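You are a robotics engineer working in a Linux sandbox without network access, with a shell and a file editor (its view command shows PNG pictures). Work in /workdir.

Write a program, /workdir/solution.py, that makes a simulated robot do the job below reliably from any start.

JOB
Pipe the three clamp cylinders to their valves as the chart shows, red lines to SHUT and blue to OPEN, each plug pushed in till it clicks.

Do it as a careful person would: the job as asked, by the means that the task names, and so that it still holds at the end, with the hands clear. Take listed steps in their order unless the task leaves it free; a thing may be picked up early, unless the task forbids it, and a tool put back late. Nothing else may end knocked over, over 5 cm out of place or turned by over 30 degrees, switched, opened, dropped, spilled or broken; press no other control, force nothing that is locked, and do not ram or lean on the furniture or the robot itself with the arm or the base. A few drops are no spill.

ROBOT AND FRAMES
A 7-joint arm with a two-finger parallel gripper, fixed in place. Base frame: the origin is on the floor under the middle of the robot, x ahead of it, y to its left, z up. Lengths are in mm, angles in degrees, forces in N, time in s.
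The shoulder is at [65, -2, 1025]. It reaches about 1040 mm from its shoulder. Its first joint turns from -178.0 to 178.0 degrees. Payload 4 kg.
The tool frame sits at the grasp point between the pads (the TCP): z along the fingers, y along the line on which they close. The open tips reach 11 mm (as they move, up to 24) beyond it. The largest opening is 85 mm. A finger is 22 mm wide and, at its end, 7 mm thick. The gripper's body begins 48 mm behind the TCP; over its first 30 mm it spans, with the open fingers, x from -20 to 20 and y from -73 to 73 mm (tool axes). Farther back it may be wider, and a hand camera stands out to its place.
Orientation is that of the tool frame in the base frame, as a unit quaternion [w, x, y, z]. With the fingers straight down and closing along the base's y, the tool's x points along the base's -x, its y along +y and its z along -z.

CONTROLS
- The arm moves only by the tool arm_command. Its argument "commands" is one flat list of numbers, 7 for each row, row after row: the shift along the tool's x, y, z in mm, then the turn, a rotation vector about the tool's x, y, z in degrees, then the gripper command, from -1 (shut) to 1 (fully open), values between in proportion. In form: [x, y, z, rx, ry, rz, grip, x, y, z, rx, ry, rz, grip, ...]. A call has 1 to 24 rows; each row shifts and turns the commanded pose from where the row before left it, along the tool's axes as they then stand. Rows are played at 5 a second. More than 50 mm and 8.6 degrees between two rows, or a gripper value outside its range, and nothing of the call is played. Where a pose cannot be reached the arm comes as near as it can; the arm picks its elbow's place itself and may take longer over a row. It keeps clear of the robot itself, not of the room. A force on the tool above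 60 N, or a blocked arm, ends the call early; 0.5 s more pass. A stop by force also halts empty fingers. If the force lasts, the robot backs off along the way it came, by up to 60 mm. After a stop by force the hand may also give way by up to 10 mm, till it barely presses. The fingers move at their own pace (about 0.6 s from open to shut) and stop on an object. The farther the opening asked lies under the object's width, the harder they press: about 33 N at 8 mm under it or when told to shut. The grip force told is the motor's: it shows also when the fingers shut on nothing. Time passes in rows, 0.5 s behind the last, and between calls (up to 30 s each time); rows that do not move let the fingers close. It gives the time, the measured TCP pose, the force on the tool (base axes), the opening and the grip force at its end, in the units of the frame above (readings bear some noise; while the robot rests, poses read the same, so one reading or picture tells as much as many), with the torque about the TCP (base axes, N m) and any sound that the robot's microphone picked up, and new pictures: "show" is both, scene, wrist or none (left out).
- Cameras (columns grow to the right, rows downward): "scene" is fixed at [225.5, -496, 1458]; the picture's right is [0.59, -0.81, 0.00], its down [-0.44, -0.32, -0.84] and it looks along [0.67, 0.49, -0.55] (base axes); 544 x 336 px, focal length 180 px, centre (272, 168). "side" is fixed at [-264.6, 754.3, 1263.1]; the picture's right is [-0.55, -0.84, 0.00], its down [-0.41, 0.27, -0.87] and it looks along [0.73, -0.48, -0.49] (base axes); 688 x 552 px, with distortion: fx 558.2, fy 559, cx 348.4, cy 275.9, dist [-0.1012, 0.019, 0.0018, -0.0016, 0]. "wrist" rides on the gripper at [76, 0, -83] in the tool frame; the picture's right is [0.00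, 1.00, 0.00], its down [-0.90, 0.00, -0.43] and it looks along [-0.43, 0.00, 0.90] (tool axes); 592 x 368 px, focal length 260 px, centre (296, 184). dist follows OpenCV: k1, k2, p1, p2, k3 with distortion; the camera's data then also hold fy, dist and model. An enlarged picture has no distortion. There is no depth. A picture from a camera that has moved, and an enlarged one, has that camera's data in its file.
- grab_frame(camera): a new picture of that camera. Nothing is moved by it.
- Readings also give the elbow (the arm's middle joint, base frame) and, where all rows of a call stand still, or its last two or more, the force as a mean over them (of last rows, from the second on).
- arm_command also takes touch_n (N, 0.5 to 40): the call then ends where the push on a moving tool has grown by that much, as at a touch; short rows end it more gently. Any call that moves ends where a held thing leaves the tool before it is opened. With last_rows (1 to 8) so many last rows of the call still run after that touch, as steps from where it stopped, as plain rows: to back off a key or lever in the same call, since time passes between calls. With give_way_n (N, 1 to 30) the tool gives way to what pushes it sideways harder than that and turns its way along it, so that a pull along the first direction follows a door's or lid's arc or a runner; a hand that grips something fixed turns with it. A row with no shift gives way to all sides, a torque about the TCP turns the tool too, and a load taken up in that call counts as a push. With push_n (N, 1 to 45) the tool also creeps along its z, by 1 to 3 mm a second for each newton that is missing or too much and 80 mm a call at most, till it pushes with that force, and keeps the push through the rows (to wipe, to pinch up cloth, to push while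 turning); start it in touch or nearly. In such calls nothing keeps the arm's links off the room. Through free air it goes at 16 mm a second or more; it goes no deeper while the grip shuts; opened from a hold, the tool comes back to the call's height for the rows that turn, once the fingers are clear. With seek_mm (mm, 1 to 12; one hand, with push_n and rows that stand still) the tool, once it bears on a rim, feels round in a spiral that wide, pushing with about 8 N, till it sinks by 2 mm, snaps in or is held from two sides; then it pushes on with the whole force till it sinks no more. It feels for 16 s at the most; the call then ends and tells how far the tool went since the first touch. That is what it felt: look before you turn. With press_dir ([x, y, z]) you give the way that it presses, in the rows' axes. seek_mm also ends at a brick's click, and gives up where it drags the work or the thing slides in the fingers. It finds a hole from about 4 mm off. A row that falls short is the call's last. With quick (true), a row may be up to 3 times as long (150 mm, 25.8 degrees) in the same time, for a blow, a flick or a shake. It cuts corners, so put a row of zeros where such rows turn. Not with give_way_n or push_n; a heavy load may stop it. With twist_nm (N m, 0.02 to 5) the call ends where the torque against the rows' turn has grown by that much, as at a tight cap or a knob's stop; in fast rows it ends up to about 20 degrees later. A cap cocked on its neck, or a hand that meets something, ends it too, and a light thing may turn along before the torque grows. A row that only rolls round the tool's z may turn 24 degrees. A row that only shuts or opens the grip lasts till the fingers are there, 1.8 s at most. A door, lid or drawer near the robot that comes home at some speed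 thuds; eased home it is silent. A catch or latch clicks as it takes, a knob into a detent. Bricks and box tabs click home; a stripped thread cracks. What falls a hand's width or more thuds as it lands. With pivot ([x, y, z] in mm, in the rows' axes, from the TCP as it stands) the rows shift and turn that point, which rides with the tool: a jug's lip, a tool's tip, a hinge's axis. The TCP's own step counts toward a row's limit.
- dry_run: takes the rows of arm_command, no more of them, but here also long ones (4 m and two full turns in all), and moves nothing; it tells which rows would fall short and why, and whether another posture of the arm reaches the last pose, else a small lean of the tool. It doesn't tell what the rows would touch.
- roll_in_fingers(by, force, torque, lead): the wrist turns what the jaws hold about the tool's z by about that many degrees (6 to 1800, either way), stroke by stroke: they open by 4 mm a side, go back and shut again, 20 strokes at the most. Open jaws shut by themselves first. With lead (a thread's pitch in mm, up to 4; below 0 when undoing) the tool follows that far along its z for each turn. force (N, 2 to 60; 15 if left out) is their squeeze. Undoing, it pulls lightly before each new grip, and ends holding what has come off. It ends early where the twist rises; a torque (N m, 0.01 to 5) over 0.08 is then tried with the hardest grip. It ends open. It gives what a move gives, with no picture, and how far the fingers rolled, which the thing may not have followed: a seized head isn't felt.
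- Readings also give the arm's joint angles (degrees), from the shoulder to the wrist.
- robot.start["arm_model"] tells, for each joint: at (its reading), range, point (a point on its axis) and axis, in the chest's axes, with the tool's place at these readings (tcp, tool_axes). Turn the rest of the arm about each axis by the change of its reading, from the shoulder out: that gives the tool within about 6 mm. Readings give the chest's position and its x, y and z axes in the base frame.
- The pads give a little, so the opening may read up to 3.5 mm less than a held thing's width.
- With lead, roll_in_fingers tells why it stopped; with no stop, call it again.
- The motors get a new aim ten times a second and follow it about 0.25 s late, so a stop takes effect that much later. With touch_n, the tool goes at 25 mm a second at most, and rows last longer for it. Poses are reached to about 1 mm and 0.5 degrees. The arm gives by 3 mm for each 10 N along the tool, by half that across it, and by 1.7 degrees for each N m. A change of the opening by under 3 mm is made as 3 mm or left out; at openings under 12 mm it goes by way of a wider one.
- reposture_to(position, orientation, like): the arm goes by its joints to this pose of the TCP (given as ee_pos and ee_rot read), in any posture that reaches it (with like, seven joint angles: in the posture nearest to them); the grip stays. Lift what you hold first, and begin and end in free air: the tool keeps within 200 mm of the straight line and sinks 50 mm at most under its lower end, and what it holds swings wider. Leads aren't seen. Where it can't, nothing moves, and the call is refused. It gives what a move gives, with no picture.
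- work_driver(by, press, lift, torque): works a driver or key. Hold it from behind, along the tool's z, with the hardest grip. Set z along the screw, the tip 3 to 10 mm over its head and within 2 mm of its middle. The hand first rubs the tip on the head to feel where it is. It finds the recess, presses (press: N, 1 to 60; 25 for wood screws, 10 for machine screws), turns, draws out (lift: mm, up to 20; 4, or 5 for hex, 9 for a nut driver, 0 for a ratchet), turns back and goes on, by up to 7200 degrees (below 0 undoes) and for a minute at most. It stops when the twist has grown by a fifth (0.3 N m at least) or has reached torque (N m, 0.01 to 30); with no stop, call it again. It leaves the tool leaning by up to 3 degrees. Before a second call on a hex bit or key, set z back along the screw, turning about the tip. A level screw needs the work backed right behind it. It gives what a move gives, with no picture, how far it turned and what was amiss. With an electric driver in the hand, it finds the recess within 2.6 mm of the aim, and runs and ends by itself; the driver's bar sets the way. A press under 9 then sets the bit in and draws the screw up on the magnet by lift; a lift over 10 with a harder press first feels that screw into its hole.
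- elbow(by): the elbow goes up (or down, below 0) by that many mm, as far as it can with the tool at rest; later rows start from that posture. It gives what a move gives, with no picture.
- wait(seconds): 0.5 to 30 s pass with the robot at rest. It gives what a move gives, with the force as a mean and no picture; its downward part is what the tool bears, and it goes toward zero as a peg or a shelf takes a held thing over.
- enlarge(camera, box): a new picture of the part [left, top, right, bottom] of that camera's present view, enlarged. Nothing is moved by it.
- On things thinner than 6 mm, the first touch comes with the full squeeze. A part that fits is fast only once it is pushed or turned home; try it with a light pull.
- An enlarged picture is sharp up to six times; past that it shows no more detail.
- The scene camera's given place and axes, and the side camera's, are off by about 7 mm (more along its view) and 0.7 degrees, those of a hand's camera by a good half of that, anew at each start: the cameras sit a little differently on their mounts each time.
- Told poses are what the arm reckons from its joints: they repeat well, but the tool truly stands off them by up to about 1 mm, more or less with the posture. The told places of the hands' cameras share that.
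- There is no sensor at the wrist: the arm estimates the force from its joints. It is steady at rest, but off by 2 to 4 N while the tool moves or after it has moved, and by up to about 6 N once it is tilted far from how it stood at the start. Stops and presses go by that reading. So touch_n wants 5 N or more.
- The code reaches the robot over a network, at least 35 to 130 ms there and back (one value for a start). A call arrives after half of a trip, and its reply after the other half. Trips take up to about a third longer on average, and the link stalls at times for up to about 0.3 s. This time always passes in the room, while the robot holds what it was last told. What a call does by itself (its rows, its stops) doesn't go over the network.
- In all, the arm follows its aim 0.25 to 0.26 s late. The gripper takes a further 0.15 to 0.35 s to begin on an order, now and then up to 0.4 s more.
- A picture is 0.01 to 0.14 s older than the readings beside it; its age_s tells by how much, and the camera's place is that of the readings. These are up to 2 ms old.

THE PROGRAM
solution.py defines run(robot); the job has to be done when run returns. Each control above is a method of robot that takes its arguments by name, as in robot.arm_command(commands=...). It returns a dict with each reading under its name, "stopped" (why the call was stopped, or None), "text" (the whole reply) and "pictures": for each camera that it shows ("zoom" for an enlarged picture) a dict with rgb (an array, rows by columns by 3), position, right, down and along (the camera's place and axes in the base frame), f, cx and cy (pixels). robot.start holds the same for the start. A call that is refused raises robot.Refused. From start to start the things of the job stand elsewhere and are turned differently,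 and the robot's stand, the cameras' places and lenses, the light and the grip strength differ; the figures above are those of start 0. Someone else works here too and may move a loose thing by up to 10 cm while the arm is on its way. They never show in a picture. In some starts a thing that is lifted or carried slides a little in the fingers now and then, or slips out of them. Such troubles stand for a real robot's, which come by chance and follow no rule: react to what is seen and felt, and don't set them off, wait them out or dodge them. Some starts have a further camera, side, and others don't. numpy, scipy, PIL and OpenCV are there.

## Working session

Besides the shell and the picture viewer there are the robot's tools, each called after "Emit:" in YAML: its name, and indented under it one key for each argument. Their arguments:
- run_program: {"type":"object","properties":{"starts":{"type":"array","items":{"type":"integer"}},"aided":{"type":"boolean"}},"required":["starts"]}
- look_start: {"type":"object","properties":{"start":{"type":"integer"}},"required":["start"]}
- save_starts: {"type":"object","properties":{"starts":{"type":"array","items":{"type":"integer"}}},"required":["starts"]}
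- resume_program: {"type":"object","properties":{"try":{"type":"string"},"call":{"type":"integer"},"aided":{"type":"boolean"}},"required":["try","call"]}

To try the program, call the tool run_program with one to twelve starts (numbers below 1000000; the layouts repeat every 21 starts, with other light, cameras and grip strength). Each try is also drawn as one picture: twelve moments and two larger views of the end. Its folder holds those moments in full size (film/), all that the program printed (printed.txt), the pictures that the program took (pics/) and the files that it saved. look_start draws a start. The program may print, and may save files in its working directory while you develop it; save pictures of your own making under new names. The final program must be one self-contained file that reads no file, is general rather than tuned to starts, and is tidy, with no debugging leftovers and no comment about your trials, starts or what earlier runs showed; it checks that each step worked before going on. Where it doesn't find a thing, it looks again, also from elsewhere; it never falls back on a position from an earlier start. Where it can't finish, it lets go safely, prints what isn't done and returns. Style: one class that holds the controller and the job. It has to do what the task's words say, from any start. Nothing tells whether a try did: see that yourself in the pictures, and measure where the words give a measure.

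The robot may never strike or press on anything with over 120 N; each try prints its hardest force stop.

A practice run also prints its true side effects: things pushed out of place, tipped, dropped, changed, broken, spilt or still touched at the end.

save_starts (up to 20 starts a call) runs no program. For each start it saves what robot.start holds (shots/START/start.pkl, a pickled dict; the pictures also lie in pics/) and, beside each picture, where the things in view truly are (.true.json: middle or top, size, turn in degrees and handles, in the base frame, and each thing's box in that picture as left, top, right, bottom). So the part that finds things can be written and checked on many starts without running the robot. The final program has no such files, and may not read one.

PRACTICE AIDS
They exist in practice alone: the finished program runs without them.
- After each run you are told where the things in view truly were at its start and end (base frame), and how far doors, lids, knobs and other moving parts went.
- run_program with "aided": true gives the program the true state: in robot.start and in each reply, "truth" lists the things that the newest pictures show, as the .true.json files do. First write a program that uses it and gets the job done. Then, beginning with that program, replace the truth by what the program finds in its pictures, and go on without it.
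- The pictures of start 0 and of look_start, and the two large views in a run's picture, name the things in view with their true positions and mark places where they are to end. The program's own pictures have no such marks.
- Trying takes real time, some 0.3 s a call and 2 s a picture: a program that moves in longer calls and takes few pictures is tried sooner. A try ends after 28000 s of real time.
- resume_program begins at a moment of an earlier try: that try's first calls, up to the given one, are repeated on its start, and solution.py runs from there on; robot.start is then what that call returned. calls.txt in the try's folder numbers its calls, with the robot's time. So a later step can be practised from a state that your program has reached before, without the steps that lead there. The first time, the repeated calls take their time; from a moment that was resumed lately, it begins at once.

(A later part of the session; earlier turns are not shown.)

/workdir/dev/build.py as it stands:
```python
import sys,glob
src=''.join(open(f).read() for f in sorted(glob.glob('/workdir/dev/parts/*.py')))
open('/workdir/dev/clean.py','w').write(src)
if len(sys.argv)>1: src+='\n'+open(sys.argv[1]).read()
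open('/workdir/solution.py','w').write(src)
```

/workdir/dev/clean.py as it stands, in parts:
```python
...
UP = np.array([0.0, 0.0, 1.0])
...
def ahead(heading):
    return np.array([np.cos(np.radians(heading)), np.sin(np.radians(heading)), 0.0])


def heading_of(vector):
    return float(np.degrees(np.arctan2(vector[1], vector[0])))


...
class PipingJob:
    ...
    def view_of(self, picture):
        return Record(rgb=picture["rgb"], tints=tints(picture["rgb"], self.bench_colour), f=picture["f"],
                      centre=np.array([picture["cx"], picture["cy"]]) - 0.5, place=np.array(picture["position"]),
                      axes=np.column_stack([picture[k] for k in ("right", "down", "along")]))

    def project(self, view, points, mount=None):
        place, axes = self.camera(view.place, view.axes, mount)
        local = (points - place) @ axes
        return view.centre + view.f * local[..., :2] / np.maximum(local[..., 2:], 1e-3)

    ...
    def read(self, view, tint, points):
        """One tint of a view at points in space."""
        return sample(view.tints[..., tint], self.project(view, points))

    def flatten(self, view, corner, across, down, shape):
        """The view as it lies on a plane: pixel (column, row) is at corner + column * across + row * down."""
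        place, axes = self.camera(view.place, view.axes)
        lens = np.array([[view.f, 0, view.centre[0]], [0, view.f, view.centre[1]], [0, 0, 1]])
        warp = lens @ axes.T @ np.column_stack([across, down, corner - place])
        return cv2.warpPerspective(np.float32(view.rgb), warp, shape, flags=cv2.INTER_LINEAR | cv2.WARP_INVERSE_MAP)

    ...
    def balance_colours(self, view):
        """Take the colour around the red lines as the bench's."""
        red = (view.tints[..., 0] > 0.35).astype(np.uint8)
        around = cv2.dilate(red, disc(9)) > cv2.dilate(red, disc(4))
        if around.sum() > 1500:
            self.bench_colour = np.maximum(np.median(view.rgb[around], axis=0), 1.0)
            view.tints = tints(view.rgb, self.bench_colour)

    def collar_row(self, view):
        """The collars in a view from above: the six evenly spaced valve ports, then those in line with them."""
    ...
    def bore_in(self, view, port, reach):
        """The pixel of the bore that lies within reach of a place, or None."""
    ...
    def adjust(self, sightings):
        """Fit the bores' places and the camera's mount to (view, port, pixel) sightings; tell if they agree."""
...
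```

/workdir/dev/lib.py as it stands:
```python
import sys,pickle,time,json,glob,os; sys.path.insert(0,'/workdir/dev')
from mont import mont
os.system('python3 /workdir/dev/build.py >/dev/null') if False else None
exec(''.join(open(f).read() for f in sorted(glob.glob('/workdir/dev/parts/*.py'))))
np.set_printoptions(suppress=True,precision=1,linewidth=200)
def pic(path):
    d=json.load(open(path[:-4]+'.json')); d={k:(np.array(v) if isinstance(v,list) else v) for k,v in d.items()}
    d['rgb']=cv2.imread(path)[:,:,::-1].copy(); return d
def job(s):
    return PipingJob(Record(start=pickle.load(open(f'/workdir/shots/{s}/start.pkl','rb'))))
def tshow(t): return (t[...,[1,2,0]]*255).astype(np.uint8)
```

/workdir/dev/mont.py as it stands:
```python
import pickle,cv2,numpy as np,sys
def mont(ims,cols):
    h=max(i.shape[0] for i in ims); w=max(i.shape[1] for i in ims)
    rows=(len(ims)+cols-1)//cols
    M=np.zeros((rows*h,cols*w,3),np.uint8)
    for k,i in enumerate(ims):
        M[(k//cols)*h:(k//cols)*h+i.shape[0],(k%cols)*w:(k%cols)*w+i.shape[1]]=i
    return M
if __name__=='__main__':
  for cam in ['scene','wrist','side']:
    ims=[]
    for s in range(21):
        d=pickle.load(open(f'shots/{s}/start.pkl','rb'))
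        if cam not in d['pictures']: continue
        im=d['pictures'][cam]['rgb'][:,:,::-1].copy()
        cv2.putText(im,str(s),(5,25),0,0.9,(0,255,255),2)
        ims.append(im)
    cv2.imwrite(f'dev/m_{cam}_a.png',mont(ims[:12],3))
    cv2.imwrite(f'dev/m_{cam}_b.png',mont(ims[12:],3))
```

```bash
cd /workdir; cat dev/parts/40_lines.py dev/parts/50_plan.py
```

```text
    # ------------------------------------------------------------------ plugs and hoses

    def plug_scores(self, view, colour, poses):
        """How well a plug, seen from above, fits at each pose: a coloured boot, a grey body, a brass nose."""
        def mean(tint, along, left, up):
            return self.read(view, tint, placed(grid(along, left, [up]), poses)).mean(-1)

        boot = (mean(colour, np.arange(-22, -10, 1.5), [-3, 0, 3], 5) + mean(colour, [-17, -14, -11], [-5.5, 5.5], 2)) / 2
        nose = mean(BRASS, np.arange(12, 24, 1.5), [-2.2, 0, 2.2], 2)
        body = mean(colour, [-9.3, -8, -6, -3, 0, 3, 6], [-4, 0, 4], 6)
        by_boot = mean(colour, [-22, -19, -16, -13], [-8.5, 8.5], 0)
        by_nose = mean(BRASS, [12, 15, 18, 21], [-5, 5], 0) + mean(BRASS, [25, 26.5, 28], [-2, 0, 2], 0)
        return boot * (1 + nose) - 0.8 * body - 0.3 * by_boot - 0.4 * by_nose

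    def fit_plug(self, view, colour, pose, spans):
        """The best fitting plug about a pose, sought within ever smaller spans."""
        for span in spans:
            steps = np.linspace(-span, span, 5)
            poses = pose + grid(steps, steps, [0], 3 * steps)
            scores = self.plug_scores(view, colour, poses)
            pose = poses[np.argmax(scores)]
        return Record(colour=colour, pose=pose, score=scores.max(), port=None)

    def plugs_in(self, view):
        """The plugs that lie on the bench in a view, the surest first."""
        level = self.bench + PLUG_AXIS
        per_mm = view.f / (view.place[2] - level)
        fits = []
        for tint, blur, least, behind in ((RED, 3.5, 0.6, -16.0), (BLUE, 3.5, 0.6, -16.0), (BRASS, 2.0, 0.15, 17.0)):
            image = cv2.GaussianBlur(view.tints[..., tint], (0, 0), blur * per_mm)
            peaks = (image > least) & (image >= cv2.dilate(image, disc(int(5 * per_mm))))
            _, _, _, middles = cv2.connectedComponentsWithStats(peaks.astype(np.uint8))
            for spot in self.on_level(view, middles[1:], level):
                right, forward, _ = self.in_jig(spot)
                if not (-450 < right < 1000 and -480 < forward < 120):
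                    continue
                poses = np.array([[*(spot - ahead(heading) * behind), heading] for heading in range(0, 360, 8)])
                for colour in (RED, BLUE) if tint == BRASS else (tint,):
                    scores = self.plug_scores(view, colour, poses)
                    if scores.max() > 0.4:
                        fits.append(self.fit_plug(view, colour, poses[np.argmax(scores)], (3, 1.2)))
        plugs, parts = [], [[-16, 0, 0], [17, 0, 0]]
        for plug in sorted(fits, key=lambda fit: -fit.score):
            if plug.score > 0.8 and not self.is_seated(view, plug) and all(
                    np.all(np.linalg.norm(placed(parts, other.pose) - placed(parts, plug.pose), axis=1) > (10, 6))
                    for other in plugs):
                plugs.append(plug)
        return plugs

    def in_jig(self, points):
        """Points as (right of the first port, beyond the collars' faces, over the bench)."""
        axes = np.column_stack([ahead(self.heading - 90), ahead(self.heading), UP])
        return (points - self.ports[0]) @ axes + UP * PORT_HEIGHT

    def trace(self, view, plug, others):
        """Follow a plug's hose in all the ways it may run; give the cost and the path to each other plug,
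        and last to wherever it seems to end."""
        level, step = self.bench + HOSE_AXIS, 5.0
        own = cv2.GaussianBlur(view.tints[..., plug.colour], (0, 0), 0.8)
        cover = cv2.dilate(view.tints[..., 1 - plug.colour], disc(2))
        toll = np.maximum(np.minimum(own / 0.85, 1.0), 0.6 * cover)
        toll = 2.5 * (1 - toll) ** 2
        tails = self.on_level(view, self.project(view, placed([[-PLUG_HALF, 0, 0]], [p.pose for p in (plug, *others)])),
                              level)[:, 0]
        bends = np.array([0, 4, -4, 10, -10, 18, -18, 30, -30])
        points, headings, costs = tails[:1], np.array([plug.pose[3] + 180.0]), np.zeros(1)
        history, best = [(points, np.zeros(1, int))], [(np.inf, 0, 0)] * len(others)
        for count in range(1, int((HOSE_LENGTH + 70) / step)):
            parents = np.repeat(np.arange(len(points)), len(bends))
            headings = (headings[:, None] + bends).ravel()
            costs = (costs[:, None] + (bends / 18.0) ** 2 * (0.3 if count < 3 else 1)).ravel()
            stride = step * np.column_stack([np.cos(np.radians(headings)), np.sin(np.radians(headings)), 0 * headings])
            points = points[parents] + stride
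            for spot in (points, points - stride / 2):
                costs = costs + (2.5 - sample(2.5 - toll, self.project(view, spot))) / 2
            order = np.argsort(costs)
            cells = np.round(np.column_stack([points[order, :2] / 1.5, headings[order] % 360 / 8])) @ [1e6, 1e2, 1]
            order = order[np.sort(np.unique(cells, return_index=True)[1])]
            regions = np.round(points[order, :2] / 20) @ [1e3, 1]
            by_region = np.argsort(regions, kind="stable")
            rank = np.arange(len(order)) - np.searchsorted(regions[by_region], regions[by_region])
            order = order[np.sort(by_region[rank < 30])][:450]
            points, headings, costs = points[order], headings[order], costs[order]
            history.append((points, parents[order]))
            if count == int(HOSE_LENGTH / step):
                free_end = costs[0], count, 0
            for index, (other, tail) in enumerate(zip(others, tails[1:])):
                gaps = np.linalg.norm(tail - points, axis=1)
                slack = 4.0 if plug.port is None and other.port is None else 14.0
                excess = np.abs(count * step + gaps - HOSE_LENGTH) / slack
                totals = costs + np.minimum(excess ** 2 / 2, 2 * excess) + (np.maximum(gaps - 4, 0) / 2) ** 2 \
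                    + (wrap(headings - other.pose[3]) / 35) ** 2
                if totals.min() < best[index][0]:
                    best[index] = totals.min(), count, int(np.argmin(totals))
        found = []
        for (cost, count, index), path in zip([*best, free_end], [*([tail] for tail in tails[1:]), []]):
            for points, parents in history[count::-1]:
                path.append(points[index])
                index = parents[index]
            found.append((min(cost, 150.0), np.array(path[::-1])))
        return found

    def seated_plug(self, port):
        pose = np.array([*(self.ports[port] - ahead(self.heading) * SEATED), self.heading])
        return Record(colour=CHART[port % 6][2], pose=pose, port=port)

    def is_seated(self, view, plug):
        """Whether a plug that seems to lie on the bench is really one that sticks in a port."""
        boots = [placed([[-16, 0, 0]], self.seated_plug(port).pose)[0] for port in self.plugged]
        seen = self.project(view, placed([[-16, 0, 0]], plug.pose)[0])
        return any(np.linalg.norm(self.project(view, boot) - seen) < 11 * view.f / np.linalg.norm(boot - view.place)
                   for boot in boots)

    def label_of(self, plug):
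        """The label of the plug that was last seen in the same place, or None."""
        return next((label for known, label in self.labels if known.colour == plug.colour
                     and np.linalg.norm((known.pose - plug.pose)[:3]) < 15
                     and abs(wrap(known.pose[3] - plug.pose[3])) < 25), None)

    def lines_in(self, view, ends, single):
        """Pair the ends of one colour, leaving one single at a price.

        A line's margin tells how much worse the best pairing without it is.  A single end gets
        a hidden mate, where its hose seems to stop.
        """
        traces, labels = {}, [self.label_of(end) for end in ends]
        for i, end in enumerate(ends):
            rest = [k for k in range(len(ends)) if k != i]
            traces.update(zip([(i, k) for k in (*rest, i)], self.trace(view, end, [ends[k] for k in rest])))

        def price(a, b):
            memory = 0 if None in (labels[a], labels[b]) else -8 if labels[a] is labels[b] else 8
            return min(traces[a, b][0], traces[b, a][0]) + memory

        def pairings(rest):
            if not rest:
                yield 0.0, ()
                return
            first, others = rest[0], rest[1:]
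            for cost, pairs in pairings(others):
                yield cost + single, (*pairs, (first, first))
            for other in others:
                if ends[first].port is None or ends[other].port is None:
                    for cost, pairs in pairings([k for k in others if k != other]):
                        yield cost + price(first, other), (*pairs, (first, other))

        ranked = sorted(pairings(list(range(len(ends)))))
        lines = []
        for pair in ranked[0][1]:
            a, b = min(pair, pair[::-1], key=lambda way: traces[way][0])
            path = traces[a, b][1]
            if a == b:
                way = unit(path[-1] - path[-4])
                mate, margin = Record(colour=ends[a].colour, port=None, score=0.0,
                                      pose=np.array([*(path[-1] + way * PLUG_HALF), heading_of(way)])), 0.0
            else:
                mate, margin = ends[b], next(cost for cost, pairs in ranked if pair not in pairs) - ranked[0][0]
            label = object()
            ends[a].label, ends[b].label = (label, label) if margin > SURE else (labels[a], labels[b])
            lines.append(Record(ends=(ends[a], mate), path=path, margin=margin))
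        return lines

    def survey(self, station):
        """Look over the bench from above and find the lines that are not yet piped, or None."""
        right, forward, height = SURVEY_STATIONS[station % len(SURVEY_STATIONS)]
        place = self.ports[0] + ahead(self.heading - 90) * right + ahead(self.heading) * forward \
            + UP * (height - PORT_HEIGHT)
        if not self.fly(*self.camera_pose(place, self.heading), opening=85.0):
            return None
        width, rows = self.lens.size[0], CLEAR_ROWS
        tile = rows * width / self.lens.size[1]
        return self.scene_in(self.joined(self.enlarged(np.array([0, 0]), np.array([tile, rows])),
                                         self.enlarged(np.array([width - tile, 0]), np.array([width, rows]))))

    def scene_in(self, view):
        """The loose plugs, the lines, the hoses and the ports that have lost their plugs."""
        scene, plugs, ends = Record(view=view, plugs=[], lines=[], hoses=self.hoses_in(view)), self.plugs_in(view), []
        seated = [self.seated_plug(port) for port in sorted(self.plugged)]
        scene.emptied = [plug.port for plug in seated if self.read(
            view, plug.colour, placed(grid([-19, -16, -13], [-2, 0, 2], [3]), plug.pose)).mean() < 0.4]
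        for colour in (RED, BLUE):
            filled = [plug for plug in seated if plug.colour == colour]
            halves = [plug for plug in filled if (plug.port + 6) % 12 not in self.plugged]
            if len(filled) < 6:
                loose = [plug for plug in plugs if plug.colour == colour][:7 - len(filled)]
                scene.plugs += loose
                scene.lines += self.lines_in(view, halves + loose, 25.0 if len(filled) - len(halves) < 4 else 90.0)
                ends += halves + loose
        self.labels = [(end, end.label) for end in ends]
        return scene

    def hoses_in(self, view):
        """The points of the bench that look covered by a hose or a boot."""
        stride = max(1, int(view.f / (view.place[2] - self.bench)))
        rows, columns = np.nonzero(view.tints[::stride, ::stride, :2].max(-1) > 0.5)
        return self.on_level(view, stride * np.column_stack([columns, rows]).astype(float), self.bench + HOSE_AXIS + 1)


    # ------------------------------------------------------------------ choosing grips

    def hand_pose(self, grip, pose):
        """The tool pose of a grip on something that lies at an (x, y, z, heading) pose."""
        lean = Rotation.from_rotvec(ahead(self.heading - 90) * np.radians(grip.lean)).as_matrix()
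        axes = lean @ tool_axes(pose[3] + grip.turn, grip.tilt)
        height = self.bench + grip.tips + np.abs(axes[2, :2]) @ [FINGER_HALF, grip.opening / 2 + FINGER_THICK]
        middle = pose[:3] - ahead(pose[3]) * grip.back + axes[:, 2] * (height - pose[2]) / axes[2, 2]
        return middle - axes[:, 2] * FINGER_REACH, axes

    def jig_gap(self, position, axes, opening):
        """The least distance between the hand and the jig, its chart and the plugs in it."""
        half = opening / 2
        outline = ((FINGER_REACH, 11, half + 7), (12, 11, half + 13.5), (-4, 11, half + 13.5), (-20, 12, half + 13.5),
                   (-27, 16, half + 32), (-37, 18, half + 38), (-47, 20, half + 44), (-58, 20, 62), (-69, 20, 68),
                   (-90, 40, 68), (-115, 45, 68))
        hand = np.vstack([grid([-x, 0, x], np.linspace(-y, y, 7), [z]) for z, x, y in outline]
                         + [grid([62, 82, 102], [-17, 0, 17], [-74, -115])])
        points = self.in_jig(position + hand @ axes.T)[:, None]
        spots = self.in_jig(self.ports)[:, 0]
        boxes = [(spots[0] - 36, spots[5] + 36, COLLAR, 72), (spots[0] - 10, spots[5] + 10, COLLAR + 8, 100),
                 (spots[0] - 62, spots[5] + 62, COLLAR + 12, 12), (spots[0] - 60, spots[11] + 60, 90, 265)]
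        for middle in (spots[6::2] + spots[7::2]) / 2:
            boxes += [(middle - 37, middle + 37, COLLAR, 101), (middle - 16, middle + 16, COLLAR + 22, 142)]
        boxes += [(spot - 10, spot + 10, -40 if port in self.plugged else 0, PORT_HEIGHT + 10)
                  for port, spot in enumerate(spots)]
        left, right, front, top = np.array(boxes).T
        outside = [np.maximum(left - points[..., 0], points[..., 0] - right), front - points[..., 1], points[..., 2] - top]
        return np.linalg.norm(np.maximum(outside, 0), axis=0).min()

    def can_take(self, grip, pose, spare=3.0):
        """Whether the hand fits in beside the jig for a grip, the arm reaches it and it has not failed there."""
        position, axes = self.hand_pose(grip, pose)
        failures = sum(kind is grip and np.linalg.norm((place - pose)[:2]) < 12 for place, kind in self.mishaps)
        return failures < (2 if grip is FIRM else 1) and self.jig_gap(position, axes, grip.opening) > spare \
            and self.posture(position, axes) is not None and self.posture(position + UP * 60, axes) is not None

    def bodies(self, plugs, but=None):
        """Points that cover the lying plugs."""
        outline = np.vstack([grid(np.arange(-22, 11, 4), [-7, 0, 7], [0]), grid([14, 19, 24], [-3, 3], [0])])
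        poses = [plug.pose for plug in plugs if plug is not but]
        return placed(outline, poses).reshape(-1, 3) if poses else np.zeros((0, 3))

    def without(self, view, hoses, plug):
        """Hose points of a view, less those that are a plug's own boot."""
        boot = grid(np.arange(-25, -8, 2), [0], [0])[:, None] + 6.75 * np.array(
            [[0, np.cos(angle), np.sin(angle)] for angle in np.radians(range(0, 360, 20))])
        outline = self.on_level(view, self.project(view, placed(boot.reshape(-1, 3), plug.pose)), self.bench + HOSE_AXIS + 1)
        return hoses[cKDTree(outline).query(hoses)[0] > 2.6]

    def suits(self, grip, plug, view, hoses, bodies):
        """Whether a plug, among these hoses and other plugs, can be taken with a grip."""
        def beside(points, extra):
            along, aside = relative(points, plug.pose).T
            return aside[(np.abs(along + grip.back) < 14) & (np.abs(aside) < grip.opening / 2 + 8 + extra)]

        def covered(along, up):
            spots = placed(grid(along, [0], [up]), plug.pose)
            return np.maximum(self.read(view, RED, spots), self.read(view, BLUE, spots)).max() > 0.5

        if plug.score == 0 or len(beside(bodies, 1)) or covered(np.arange(-6, 11), 7.5) \
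                or (grip is FIRM and covered(np.arange(11, 25), 4.5)):
            return False
        closing = self.hand_pose(grip, plug.pose)[1][:, 1]
        slope = closing[2] * (closing @ ahead(plug.pose[3] + 90))
        sides = np.sign(beside(self.without(view, hoses, plug), 0))
        tips = grip.tips + (grip.opening + FINGER_THICK) * np.maximum(sides * slope, 0)
        return np.sum(tips < 2 * HOSE_AXIS) < 4 and self.can_take(grip, plug.pose)

    def hold_on(self, scene, plug, grips):
        """A hold on a plug with the first of these grips that suits it, or None."""
        bodies = self.bodies(scene.plugs, plug)
        return next((Record(grip=grip, pose=plug.pose, plug=plug, colour=plug.colour) for grip in grips
                     if self.suits(grip, plug, scene.view, scene.hoses, bodies)), None)

    def holds_along(self, scene, task, chain, clutter):
        """The holds by which a line can be shifted, each with its link in the line's chain and a price."""
        for end, link, price in ((task.plug, 0, 0.0), (task.mate, len(chain) - 2, 6.0)):
            hold = self.hold_on(scene, end, LOOSE_GRIPS) if end.port is None else None
            if hold is not None:
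                yield hold, link, price
        crowd, found = np.vstack([clutter, self.bodies(scene.plugs)]), 0
        for link in range(2, len(chain) - (3 if task.mate.port is None else 7)):
            index = int((link - 0.5) / (len(chain) - 3) * (len(task.path) - 1))
            pose = np.array([*task.path[index], heading_of(task.path[index - 2] - task.path[index + 2])])
            along, aside = np.abs(relative(crowd, pose)).T
            own_along, own_aside = np.abs(relative(task.path, pose)).T
            if np.any((along < 15) & (aside < 17)) or np.any((own_along < 13) & (own_aside > 3.5) & (own_aside < 18)):
                continue
            grip = next((grip for grip in PINCHES if self.can_take(grip, pose)), None)
            if grip is not None and found < 4:
                found += 1
                yield Record(grip=grip, pose=pose, plug=None, colour=task.plug.colour), link, 2.0 + 0.7 * link

    def outcomes(self, chain, link, pose, moves, plugged):
        """Where a line's chain comes to rest after one link, held at a pose, has made each of the moves."""
        fixed, held = np.zeros((2, len(chain)))
        drag = np.r_[3.0, 3.0, np.ones(len(chain) - 4), 3.0, 3.0]
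        if plugged:
            fixed[-2:], drag[-5:] = 1, 0.1
        held[link:link + 2] = 1
        lifted = np.where(np.abs(np.arange(len(chain)) - link - 0.5) < 2, 0.2, 1) * drag
        gripped = relative(np.column_stack([chain[link:link + 2], [0, 0]]), pose)
        chains = np.tile(chain, (len(moves), 1, 1))
        anchors = chains.copy()
        for part in np.linspace(0.2, 1, 5):
            anchors[:, link:link + 2] = placed(np.column_stack([gripped, [0, 0]]), pose + moves * part)[..., :2]
            chains = relax(chains, anchors, held + fixed, lifted)
        for _ in range(2):
            chains = relax(chains, anchors, fixed, drag)
        return chains

    def best_move(self, scene, task, least_room):
        """The least upsetting shift of a line after which a plug should lie free for a firm grip, or None."""
        plug, mate, plugged = task.plug, task.mate, task.mate.port is not None
        hoses = self.without(scene.view, scene.hoses, plug)
        clutter = np.vstack([hoses[cKDTree(task.path[:, :2]).query(hoses[:, :2])[0] > 5.5],
                             self.bodies(scene.plugs, plug), *(line.path for line in scene.lines if line is not task.line)])
        crowd = cKDTree(clutter[:, :2])
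        chain = np.vstack([placed([[10, 0, 0]], plug.pose), spaced(task.path, 21), placed([[10, 0, 0]], mate.pose)])[:, :2]
        failed = cKDTree([pose[:2] for pose in (*self.given_up, plug.pose)])
        options = []
        for hold, link, price in self.holds_along(scene, task, chain, clutter):
            moves = np.array([[*(ahead(way + length) * length), turn] for way in range(0, 360, 15)
                              for length in (25, 40, 58, 80, 110, 150) for turn in (0, -20, 20)])
            if plugged:
                hose = HOSE_LENGTH * (1 - max(link - 0.5, -1) / 20)
                moves = moves[np.linalg.norm((hold.pose + moves)[:, :2] - chain[-2], axis=1) < hose - 30]
                if not len(moves):
                    continue
            chains = self.outcomes(chain, link, hold.pose, moves, plugged)
            ways = chains[:, 0] - chains[:, 1]
            rests = np.column_stack([chains[:, 1] + ways * PLUG_HALF / np.linalg.norm(ways, axis=1, keepdims=True),
                                     np.full(len(moves), self.bench + PLUG_AXIS), np.degrees(np.arctan2(*ways.T[::-1]))])
            gaps = crowd.query(placed(grid([-24, -13, -2, 9, 22], [0], [0]), rests)[..., :2])[0] + [12, 0, 0, 0, 8]
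            room = np.minimum(gaps.min(1), np.linalg.norm(chains[:, 4:] - rests[:, None, :2], axis=2).min(1) - 8)
            travel = np.linalg.norm(chains - chain, axis=2)
            worth = np.minimum(room, 31) - price - 0.04 * travel[:, 0] - 0.12 * travel.mean(1) \
                - 0.03 * np.abs(moves[:, 3]) - 4 * (self.bending(chains) - self.bending(chain)) \
                - 10 * (failed.query(rests[:, :2])[0] < 22)
            options += [Record(worth=worth[k], hold=hold, step=moves[k], rest=rests[k]) for k in
                        np.flatnonzero((room > least_room) & (self.straying(chains) < self.straying(chain) + 8))]
        return next((move for move in sorted(options, key=lambda move: -move.worth)
                     if self.can_take(FIRM, move.rest, 10.0) and self.can_take(move.hold.grip, move.hold.pose + move.step)),
                    None)

    @staticmethod
    def bending(chains):
        """The sum of the squares of a chain's bends, in radians."""
        links = np.diff(chains, axis=-2)
        return np.sum(np.diff(np.unwrap(np.arctan2(links[..., 1], links[..., 0]))) ** 2, axis=-1)

    def straying(self, chains):
        """How far a chain reaches into the jig, or out of the part of the bench that is known to be there."""
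        spots = (chains - self.ports[0, :2]) @ np.column_stack([ahead(self.heading - 90), ahead(self.heading)])[:2]
        width = self.in_jig(self.ports[11])[0]
        inside = np.minimum(spots[..., 1] + 5, width / 2 + 45 - np.abs(spots[..., 0] - width / 2))
        outside = np.maximum(self.work_area[0] - spots, spots - self.work_area[1]).max(-1)
        return np.maximum(np.maximum(inside, outside), 0).max(-1)
```

```bash
cd /workdir; cat dev/parts/60_act.py dev/parts/70_job.py; cat dev/h_full.py
```

```text
    # ------------------------------------------------------------------ handling

    def rise(self, height=170.0):
        """Take the TCP straight up to at least this height over the bench."""
        self.shift(UP * max(5.0, self.bench + height - self.position[2]), step=35)

    def hover(self, pose, grip, spot=(32.0, 0.0, 95.0)):
        """Come from above, turned for a grip, till a pose lies at a spot of the tool's frame."""
        axes = tool_axes(pose[3] + grip.turn, grip.tilt)
        position = pose[:3] - axes @ spot
        while self.jig_gap(position, axes, grip.opening) < 8:
            position = position + UP * 10
        above = position + UP * max(0.0, self.bench + 190 - position[2])
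        return self.travel(*self.swing(above, axes), (position, axes), step=45, opening=grip.opening)

    def touch_down(self, height, doubt=4.0):
        """Sink until the fingertips touch, slowly near the height where the TCP should be then."""
        way = self.axes.T @ -UP
        fast = max(1, int((self.position[2] - height - doubt) / 4))
        rows = [[*(way * 4), 0, 0, 0]] * fast + [[*(way * 1.5), 0, 0, 0]] * int(doubt * 1.5 + 4)
        return not self.play(rows, touch_n=6)

    def feel_bench(self, scene):
        """Touch two bare spots of the bench, and correct all heights by what is felt."""
        spots = self.ports[0] + grid(np.arange(100, 420, 10), np.arange(-200, -70, 5), [-PORT_HEIGHT]) \
            @ np.array([ahead(self.heading - 90), ahead(self.heading), UP])
        room = cKDTree(np.vstack([scene.hoses, self.bodies(scene.plugs)])[:, :2]).query(spots[:, :2])[0]
        probe, errors = grip_of(0.0, None, tilt=TILT, back=-10.0), []
        for index in np.argsort(-room)[::15][:8]:
            pose = np.array([*spots[index], self.heading])
            if not self.hover(pose, probe) \
                    or np.any(np.linalg.norm(relative(self.hoses_in(self.look(pose[:3], 45)), pose), axis=1) < 14):
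                continue
            position, axes = self.hand_pose(probe, pose)
            if self.travel((position + UP * 40, axes), (position + UP * 15, axes)) and self.touch_down(position[2], 9):
                errors.append(self.position[2] - position[2])
            self.rise()
            if len(errors) > 1 and np.diff(sorted(errors))[0] < 1.5:
                error = np.mean(sorted(errors)[:2])
                self.bench += error
                self.ports[:, 2] += error
                self.mount[:3] += (axes @ self.lens.axes).T @ UP * error
                return
        raise RuntimeError("the bench's height could not be felt")

    def close_look(self, scene, hold):
        """The exact pose of a hold, if a look from near by shows it still there and free, else None."""
        view = self.look(hold.pose[:3], 45)
        hoses = self.hoses_in(view)
        if hold.plug is not None:
            seen = self.fit_plug(view, hold.colour, hold.pose, (6, 3, 1.2, 0.5))
            free = seen.score > 0.9 and self.suits(hold.grip, seen, view, hoses, self.bodies(scene.plugs, hold.plug))
            return seen.pose if free else None
        along, aside = relative(hoses, hold.pose).T
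        aside = aside[(np.abs(along) < 13) & (np.abs(aside) < 20)]
        middle = np.median(aside) if len(aside) > 30 else np.inf
        if abs(middle) > 6 or np.sum((np.abs(aside - middle) > 6.5) & (np.abs(aside - middle) < 15)) > 7:
            return None
        return hold.pose + [*(ahead(hold.pose[3] + 90) * middle), 0]

    def lower(self, grip, pose):
        """Lower the open fingers about a pose; tell whether they came all the way down."""
        position, axes = self.hand_pose(grip, pose)
        across = np.array([*position[:2], self.position[2]])
        if not self.travel((across, axes), (position + UP * 24, axes)) or not self.settle(position + UP * 20, axes):
            return False
        if grip.tips:
            self.shift(UP * (position[2] - self.position[2]), step=3, touch_n=7)
            return self.position[2] < position[2] + 1.5
        self.touch_down(position[2])
        if not -4 < self.position[2] - position[2] < 2.6:
            return False
        self.shift(UP * 1.0)
        return True

    def take(self, scene, hold):
        """Close the fingers on a hold; give its pose, or None with the fingers open again."""
        pose = self.close_look(scene, hold) if self.hover(hold.pose, hold.grip) else None
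        if pose is not None and self.lower(hold.grip, pose):
            if hold.grip.widths[0] < self.set_opening(0.0) < hold.grip.widths[1]:
                return pose
            self.set_opening(hold.grip.opening)
        self.mishaps.append((hold.pose, hold.grip))
        return None

    def lay_down(self, grip, pose):
        """Carry what is held, just over the other lines, to a pose on the bench and let it go."""
        position, axes = self.hand_pose(grip, pose)
        self.shift(UP * max(2.0, position[2] + 20 - self.position[2]))
        self.travel(*self.swing(np.array([*position[:2], self.position[2]]), axes), (position + UP * 13, axes), step=20)
        self.shift(UP * (position[2] + (0.5 if grip.tips else 2.5) - self.position[2]), step=3, touch_n=7)
        self.set_opening(grip.opening)

    def shift_line(self, scene, task, move):
        """Shift a line so that a task's plug comes to lie free."""
        pose = self.take(scene, move.hold)
        if pose is not None:
            self.given_up.append(task.plug.pose)
            self.lay_down(move.hold.grip, pose + move.step)
            self.labels.append((Record(colour=task.plug.colour, pose=move.rest), self.label_of(task.plug)))

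    def nose_in_hand(self):
        """The tip of the held plug's nose in the tool's frame, taking the plug to be level."""
        tip = self.position + self.axes @ HELD_NOSE
        forward, left = self.axes @ HELD_AXIS, -self.axes[:, 1]
        view = self.look(tip - forward * 16, 24)
        alongs, asides = np.arange(-22, 12, 0.1), np.arange(-7, 7.01, 0.25)
        brass = self.read(view, BRASS, tip + alongs[:, None, None] * forward + asides[:, None] * left) > 0.4
        runs = np.flatnonzero(np.diff(np.r_[False, brass.sum(1) > 10, False])).reshape(-1, 2)
        for first, last in runs:
            if 40 < last - first < 200:
                aside = np.mean(np.broadcast_to(asides, brass.shape)[first:last][brass[first:last]])
                return HELD_NOSE + HELD_AXIS * alongs[last - 1] - [0, aside / 2, 0]
        return HELD_NOSE

    def carry(self, port, mate):
        """Lift the held plug and bring it before a port, so that its hose bows away from the jig."""
        forward, axes = ahead(self.heading), tool_axes(self.heading, TILT)
        goal = self.ports[port] - forward * 22 - axes @ HELD_NOSE
        start = self.position
        toward = unit((mate.pose[:3] - start) * [1, 1, 0])
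        lifted = start + UP * 65 + toward * 15
        clear = lifted - forward * max(0.0, self.in_jig(lifted)[1] + 120)
        before = goal - forward * 45 + UP * 32
        turning = self.swing(clear + (before - clear) * 0.35, axes)
        return self.travel((start + UP * 25, self.axes), (lifted, self.axes), *turning, (before, axes),
                           (goal - forward * 12 + UP * 6, axes), (goal, axes), step=25)

    def holding(self):
        return self.opening == 0 and self.reply["grip_width"] > 9

    def enter(self, port, nose):
        """Put the held plug's nose into a port, feeling about for the bore; tell whether it is in."""
        forward, left, axes = ahead(self.heading), ahead(self.heading + 90), tool_axes(self.heading, TILT)
        for aside, up in ((0, 0), (0, 2.2), (0, -2.2), (2.2, 0), (-2.2, 0), (0, 4.2), (0, -4.2)):
            mouth = self.ports[port] + left * aside + UP * up - axes @ nose
            if not self.settle(mouth - forward * 4, axes) or not self.holding():
                return False
            self.shift(forward * 24, step=2, still=0, touch_n=11)
            depth = (self.position - mouth) @ forward
            if depth > 5:
                return self.holding()
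            self.shift(-forward * (depth + 5))
        return False

    def push_home(self, force):
        """Push the gripped plug home, try it with a light pull, push again and let go; tell whether it held."""
        forward = ahead(self.heading)
        self.shift(forward * (12 + force / 2), step=2, still=0, touch_n=force)
        pushed = self.position
        self.shift(-forward * 4, step=2)
        held = (pushed - self.position) @ forward < 1.2
        self.shift(forward * (10 + force / 2), step=2, still=0, touch_n=force)
        self.set_opening(FIRM.opening)
        self.shift(-self.axes[:, 2] * 50)
        return held

    def standing_out(self, port):
        """How much farther than a seated plug the one in a port stands out, or None if none is seen there."""
        plug = self.seated_plug(port)
        view = self.look(plug.pose[:3], 35)
        alongs = np.arange(-32, -3, 0.1)
        boot = self.read(view, plug.colour, placed(grid(alongs, [-3.5, 0, 3.5], [5.8]), plug.pose)).reshape(-1, 3)
        runs = np.flatnonzero(np.diff(np.r_[False, boot.mean(1) > 0.6, False])).reshape(-1, 2)
        return next((-BOOT - alongs[last - 1] for first, last in runs[::-1] if last - first > 50), None)

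    def secure(self, port, trusted):
        """From over a port, see that its plug is home; else grip it again and push, ever harder."""
        axes = tool_axes(self.heading, TILT)
        for force in (25, 30, 34, None):
            out = self.standing_out(port)
            if trusted and out is not None and out < (1.3 if force in (25, 30) else 2.0):
                return
            if force is None:
                break
            self.regrips[port] += 1
            position = self.seated_plug(port).pose[:3] - ahead(self.heading) * (out or 0.0) - axes @ [3.0, 0.0, 18.5]
            if not (self.settle(position - axes[:, 2] * 22, axes)
                    and self.shift(position - self.position, step=4, touch_n=10) and self.set_opening(0.0) > 9):
                self.set_opening(FIRM.opening)
                self.travel((position - axes[:, 2] * 50, axes))
                if self.standing_out(port) is None or self.regrips[port] > 2:
                    self.plugged.discard(port)
                    return
                continue
            trusted = self.push_home(force)
        self.unlatched.add(port)

    def inspect(self, port, trusted):
        """Go over a port and make sure of its plug."""
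        self.unlatched.discard(port)
        if self.hover(self.seated_plug(port).pose, FIRM, (2.0, 0.0, 71.0)):
            self.secure(port, trusted)
        self.rise()

    def plug_in(self, scene, task, hold):
        """Take a plug to its port and push it home; if it won't go in, lay it down again."""
        pose = self.take(scene, hold)
        if pose is None:
            return
        if self.carry(task.port, task.mate) and self.holding() and self.enter(task.port, self.nose_in_hand()):
            self.plugged.add(task.port)
            self.labels.append((self.seated_plug(task.port), self.label_of(task.plug)))
            self.secure(task.port, self.push_home(20))
            return
        self.travel((self.position - ahead(self.heading) * 40 + UP * 30, self.axes))
        if self.holding():
            self.mishaps.append((pose, FIRM))
            self.lay_down(FIRM, pose)

    # ------------------------------------------------------------------ the job

    def port_for(self, scene, plug, mate):
        """The port for a loose line's first plug that drags its mate least and covers the fewest plugs, with a price."""
        side = 6 * (self.in_jig(plug.pose[:3])[0] > self.in_jig(mate.pose[:3])[0])
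        others = np.array([other.pose[:3] for other in scene.plugs if other is not plug and other is not mate])
        angles, choices = np.linspace(0, np.pi, 60)[:, None], []
        for pair, (_, _, colour) in enumerate(CHART):
            if colour == plug.colour and not {pair, pair + 6} & self.plugged:
                half = (self.ports[pair + 6] - self.ports[pair]) / 2
                depth = np.sqrt(2 * (HOSE_LENGTH / np.pi) ** 2 - half @ half)
                loop = self.ports[pair] + half * (1 - np.cos(angles)) - ahead(self.heading) * (30 + depth * np.sin(angles))
                gaps = cKDTree(loop[:, :2]).query(others.reshape(-1, 3)[:, :2])[0]
                slack = HOSE_LENGTH - np.linalg.norm(self.ports[pair + side] - mate.pose[:3])
                choices.append((np.maximum(50 - gaps, 0).sum() + max(-0.3 * slack, 0.15 * (slack - 90), 0) + pair, pair + side))
        return min(choices, default=(0.0, None))

    def tasks_in(self, scene):
        """What may be done next: first finish a line, then begin an easy one, the nearer the jig the sooner."""
        firm = {id(plug): self.hold_on(scene, plug, [FIRM]) for plug in scene.plugs}
        begun = {CHART[port % 6][2] for port in self.plugged if (port + 6) % 12 not in self.plugged}
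        tasks = []
        for line in scene.lines:
            for (plug, mate), path in ((line.ends, line.path), (line.ends[::-1], line.path[::-1])):
                if plug.port is not None or (mate.port is None and line.margin == 0 and plug.score < 1.2):
                    continue
                if mate.port is not None:
                    price, port = -1000.0, (mate.port + 6) % 12
                else:
                    price, port = self.port_for(scene, plug, mate)
                    price += 20 * (firm.get(id(mate)) is None) + 500 * (plug.colour in begun) + 300 * (line.margin == 0)
                hold = firm.get(id(plug)) if line.margin > SURE or plug.colour not in begun else None
                if port is not None:
                    tasks.append(Record(line=line, plug=plug, mate=mate, path=path, port=port, hold=hold,
                                        price=price + 60 * (hold is None) - self.in_jig(path)[:, 1].mean()))
        return sorted(tasks, key=lambda task: task.price)

    def work_on(self, scene):
        """Plug one plug in, or bring one to lie where it can be gripped; False if nothing can be tried."""
        tasks = self.tasks_in(scene)
        for least_room in (22.0, 0.0):
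            for task in tasks:
                if task.hold is not None:
                    self.plug_in(scene, task, task.hold)
                    return True
                move = self.best_move(scene, task, least_room)
                if move is not None:
                    self.shift_line(scene, task, move)
                    return True
        return False

    def prepare(self):
        """Find and measure the jig, the bench and the part of it on which the lines lie."""
        self.find_jig()
        self.measure_ports()
        for station in range(len(SURVEY_STATIONS)):
            scene = self.survey(station)
            ends = [end for line in scene.lines if line.margin > SURE for end in line.ends] if scene else []
            if len(ends) >= 6:
                spots = self.in_jig(np.vstack([self.ports, *(end.pose[:3] for end in ends)]))[:, :2]
                self.work_area = spots.min(0) - [5, 0], spots.max(0) + [60, 50]
                self.feel_bench(scene)
                return
        raise RuntimeError("the lines were not found")

    def pipe(self):
        """Work until all twelve plugs are in and a last round has shown each of them to be home."""
        idle = 0
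        for _ in range(70):
            scene = self.survey(idle)
            lost = [port for port in scene.emptied if self.regrips[port] < 3] if scene else []
            for port in lost:
                self.inspect(port, trusted=False)
            if lost:
                continue
            if len(self.plugged) == 12:
                for port in range(12):
                    self.inspect(port, trusted=True)
                if len(self.plugged) == 12:
                    return
            elif scene is not None and self.work_on(scene):
                idle = 0
                self.rise()
            else:
                idle += 1
                self.mishaps = self.mishaps[:-1] if idle < len(SURVEY_STATIONS) else []
                if idle > 2 * len(SURVEY_STATIONS):
                    raise RuntimeError("no plug that is left can be seen and gripped")
        raise RuntimeError("too many tries failed")

    def withdraw(self):
        """Put down whatever is still held and take the hand well clear."""
        if self.holding():
            self.shift(UP * (self.bench + FINGER_REACH + 6 - self.position[2]), step=5, touch_n=7)
            self.set_opening(FIRM.opening)
        self.rise(300.0)

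    def run(self):
        try:
            self.prepare()
            self.pipe()
        except (RuntimeError, self.robot.Refused) as reason:
            print(f"Stopped: {reason}.")
        finally:
            self.withdraw()
        for port, (valve, clamp, _) in enumerate(CHART):
            if not {port, port + 6} <= self.plugged - self.unlatched:
                print(f"Not done: {valve} to {clamp}.")


def run(robot):
    PipingJob(robot).run()

# ---- development harness
import pickle, time, traceback
np.set_printoptions(suppress=True,precision=1,linewidth=250)
def run(robot):
    j=PipingJob(robot); log=open('log.txt','w',buffering=1); N=dict(call=0,depth=0,sv=0); ev=[]; acts=open('acts.pkl','wb')
    KNOWN={'stopped','text','clock','ee_pos','ee_rot','wrist_force','moment','grip_width','gripper_force','joint angles','elbow','chest position','chest axes','pictures','truth','mean force'}
    def say(*a): print(' '*N['depth'],*a,file=log)
    class Proxy:
        start=robot.start; Refused=robot.Refused
        def __getattr__(s,name):
            def f(**kw):
                N['call']+=1; r=getattr(robot,name)(**kw)
                if 'ee_pos' in r:
                    p=np.array(r['ee_pos']); q=j.in_jig(p) if j.ports is not None else p
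                    F=np.array(r['wrist_force']); F=np.array([F@ahead(j.heading-90),F@ahead(j.heading),F[2]]) if j.ports is not None else F
                    extra=[x for x in r['text'].split('\n') if x.split(':')[0] not in KNOWN|{"joints allow a turn about the tool's z of"} and x!=r['stopped']]
                    st=(r['stopped'] or '').replace('stopped in ','').replace('the force on the tool changed by as much as','F')[:70]
                    if r['stopped'] and 'touch_n' not in kw: ev.append('<'+st[7:30]+'>')
                    say(f"#{N['call']}",name[:4] if name[0]!='a' else len(kw['commands'])//7,kw.get('touch_n',''),q,'F',F.round(),'w',r['grip_width'],'t',round(r['clock']),'J',*np.round(r['joint angles']).astype(int)[[2,4,5,6]],st,' '.join(extra)[:140])
                elif 'truth' in r and j.ports is not None:
                    T=[t for t in r['truth'] if 'plug' in t['name']]
                    if T:
                        t=min(T,key=lambda t:np.linalg.norm(t['centre']-j.position))
                        if np.linalg.norm(t['centre']-j.position)<110: say(f"#{N['call']} truth",j.in_jig(np.array(t['centre'])),t['yaw'],t['tilt'],'in tool',j.axes.T@(t['centre']-j.position))
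                return r
            return f
    j.robot=Proxy()
    def short(x):
        if isinstance(x,Record):
            if hasattr(x,'lines'): return ''
            if hasattr(x,'rgb'): return 'view'
            if hasattr(x,'widths'): return 'FIRM' if x is FIRM else f'g(t{x.tilt:.0f} l{x.lean:.0f} u{x.turn:.0f} o{x.opening:.0f})'
            if hasattr(x,'line'): return f'task {short(x.plug)}->{x.port} m{x.line.margin:.0f}'
            if hasattr(x,'grip'): return f'{short(x.grip)}@{short(x.pose)}'
            if hasattr(x,'pose'): return f"{'RB'[x.colour]}{short(x.pose)}"+(f's{x.score:.2f}' if hasattr(x,'score') else f'p{x.port}')
            if hasattr(x,'step'): return f'move {short(x.hold)} to {short(x.hold.pose+x.step)} rest {short(x.rest)} w{x.worth:.0f}'
        if isinstance(x,np.ndarray):
            if x.shape==(4,): return str(np.r_[j.in_jig(x[:3])[:2],wrap(x[3]-j.heading)].round().astype(int))
            return str(x) if x.size<7 else '..'
        return f'{x:.1f}' if isinstance(x,float) else str(x)[:40]
    def wrapm(name,tag=None,quiet=False):
        f=getattr(j,name)
        def g(*a,**k):
            if not quiet: say('>',name,*[short(x) for x in a],f"(#{N['call']})")
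            N['depth']+=1; c0=N['call']
            if name=='survey': pickle.dump({k:getattr(j,k) for k in ('mount','bench','ports','heading','bench_colour','plugged','work_area','mishaps','given_up')},open(f"state{c0}.pkl",'wb'))
            try: r=f(*a,**k)
            finally: N['depth']-=1
            if r is not None or quiet: say('<',name,*([short(x) for x in a] if quiet else []),short(r))
            if tag: ev.append(tag(a,r))
            if name=='survey' and r is not None:
                v=r.view; im=v.rgb[:,:,::-1].copy(); say('sv',N['sv'],'emptied',r.emptied)
                for l in r.lines:
                    cv2.polylines(im,[np.int32(j.project(v,l.path)*16)],False,(0,255,0),1,cv2.LINE_AA,4)
                    say('  line',short(l.ends[0]),short(l.ends[1]),f'm{l.margin:.0f} L{np.linalg.norm(np.diff(l.path,axis=0),axis=1).sum():.0f}')
                for p in r.plugs: cv2.polylines(im,[np.int32(j.project(v,placed([[-24,-9,0],[24,-9,0],[30,0,0],[24,9,0],[-24,9,0]],p.pose))*16)],True,(0,255,255),1,cv2.LINE_AA,4)
                cv2.imwrite(f"sv{N['sv']:02d}_{c0}.jpg",im)
                pickle.dump(dict(view={k:x for k,x in vars(v).items() if k!='tints'},state=f'state{c0}.pkl'),open(f"sv{N['sv']:02d}.pkl",'wb')); N['sv']+=1
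            return r
        setattr(j,name,g)
    for n in ('survey','feel_bench','carry','plug_in','lower','lay_down','measure_ports','shift_line','secure','inspect'): wrapm(n)
    for n in ('nose_in_hand','close_look'): wrapm(n,quiet=True)
    wrapm('best_move',lambda a,r:'' if r else '?',True)
    kind=lambda g:'f' if g is FIRM else 'p' if g.opening<15 else f'l{g.lean:.0f}' if g.lean else 'l'
    wrapm('take',lambda a,r:kind(a[1].grip)+('u' if a[1].grip.turn else '')+('' if r is not None else '!'))
    wrapm('enter',lambda a,r:f'P{a[0]}'+('' if r else '!')); wrapm('push_home',lambda a,r:('' if a[0]==20 else f're{a[0]}')+('' if r else 'loose'))
    wrapm('standing_out',lambda a,r:'' if r is not None and r<1.3 else f'out{a[0]}:{short(r)}',True)
    try:
        if 'RESUME' in globals():
            vars(j).update(RESUME); j.prepare=lambda:None
        j.run()
    except Exception: print(traceback.format_exc()[-700:])
    print(' '.join(e for e in ev if e)); say('mount',j.mount,'bench',j.bench)
```

```bash
cd /workdir; cat > dev/t18.py <<'EOF'
exec(open('dev/lib.py').read())
s=7; j=job(s); d='runs/016_start7/pics/'
print(sorted(os.listdir(d))[:40:2])
v=j.view_of(pic(sorted(glob.glob(d+'*wrist.png'))[-1])); j.balance_colours(v); r=j.collar_row(v); j.ports=r; j.heading=heading_of(r[-1]-r[0])+90
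print(j.bench_colour)
views=[j.view_of(pic(f)) for f in sorted(glob.glob(d+'*zoom.png'))]
for reach in (15,8,4):
    S=[(v,n,j.bore_in(v,p,reach)) for v in views for n,p in enumerate(j.ports)]; S=[x for x in S if x[2] is not None]
    print(j.adjust(S))
    print(s,[''.join('x' if any(x[0] is v and x[1]==n for x in S) else '.' for n in range(12)) for v in views],j.mount,round(j.bench,1))
rows=[]
for v in views:
    row=[]
    for n,p in enumerate(j.ports):
        right=ahead(j.heading-90); half=52; corner=p+(UP-right)*half*.25
        rim=j.project(v,p)
        if rim.min()<0 or np.any(rim>j.lens.size): continue
        face=j.flatten(v,corner,right*.25,-UP*.25,(105,105))
        _, green, blue = np.moveaxis(cv2.GaussianBlur(face, (0, 0), 2) / j.bench_colour, 2, 0)
        brass = np.float32(np.clip(((green - blue) / (green + blue + 0.2) - 0.03) / 0.16, 0, 1))
        row.append(np.hstack([face,np.dstack([brass*255]*3)]))
    row=(row+[np.zeros((105,210,3))]*6)[:6]; rows.append(np.hstack(row))
cv2.imwrite('dev/v.png',np.vstack(rows)[:,:,::-1].astype(np.uint8))
EOF
python3 dev/t18.py
```

```text
['000_scene.json', '000_side.json', '000_wrist.json', '004_wrist.json', '006_wrist.json', '009_zoom.json', '011_zoom.json', '014_zoom.json', '016_zoom.json', '019_zoom.json', '021_zoom.json', '023_zoom.json', '026_zoom.json', '028_zoom.json', '031_zoom.json']
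[153. 144. 124.]
True
7 ['x.xxx.......', 'x.xxxx......', '...xxx......', '........xx..', '......xxxx..', '......xxx...', '........x...', '......xxxx..', '...xxx......', 'x..xx.......'] [-0.4 -2.5  2.3  0.1 -0.   0. ] 740.5
True
7 ['x.xxxx......', 'x.xxxx......', '...xxx......', '......x.xx..', '......xxxx..', '......xxx...', '......xxx...', '......xxxx..', '...xxx......', 'x..xx.......'] [-0.2 -2.2  2.3  0.2 -0.1  0. ] 740.3
True
7 ['x.xxxx......', 'x.xxxx......', '...xxx......', '......x.xx..', '......xxxx..', '......xxx...', '......xxx...', '......xxxx..', '...xxx......', 'x..xx.......'] [-0.1 -2.2  2.4  0.2 -0.1  0. ] 740.3
```

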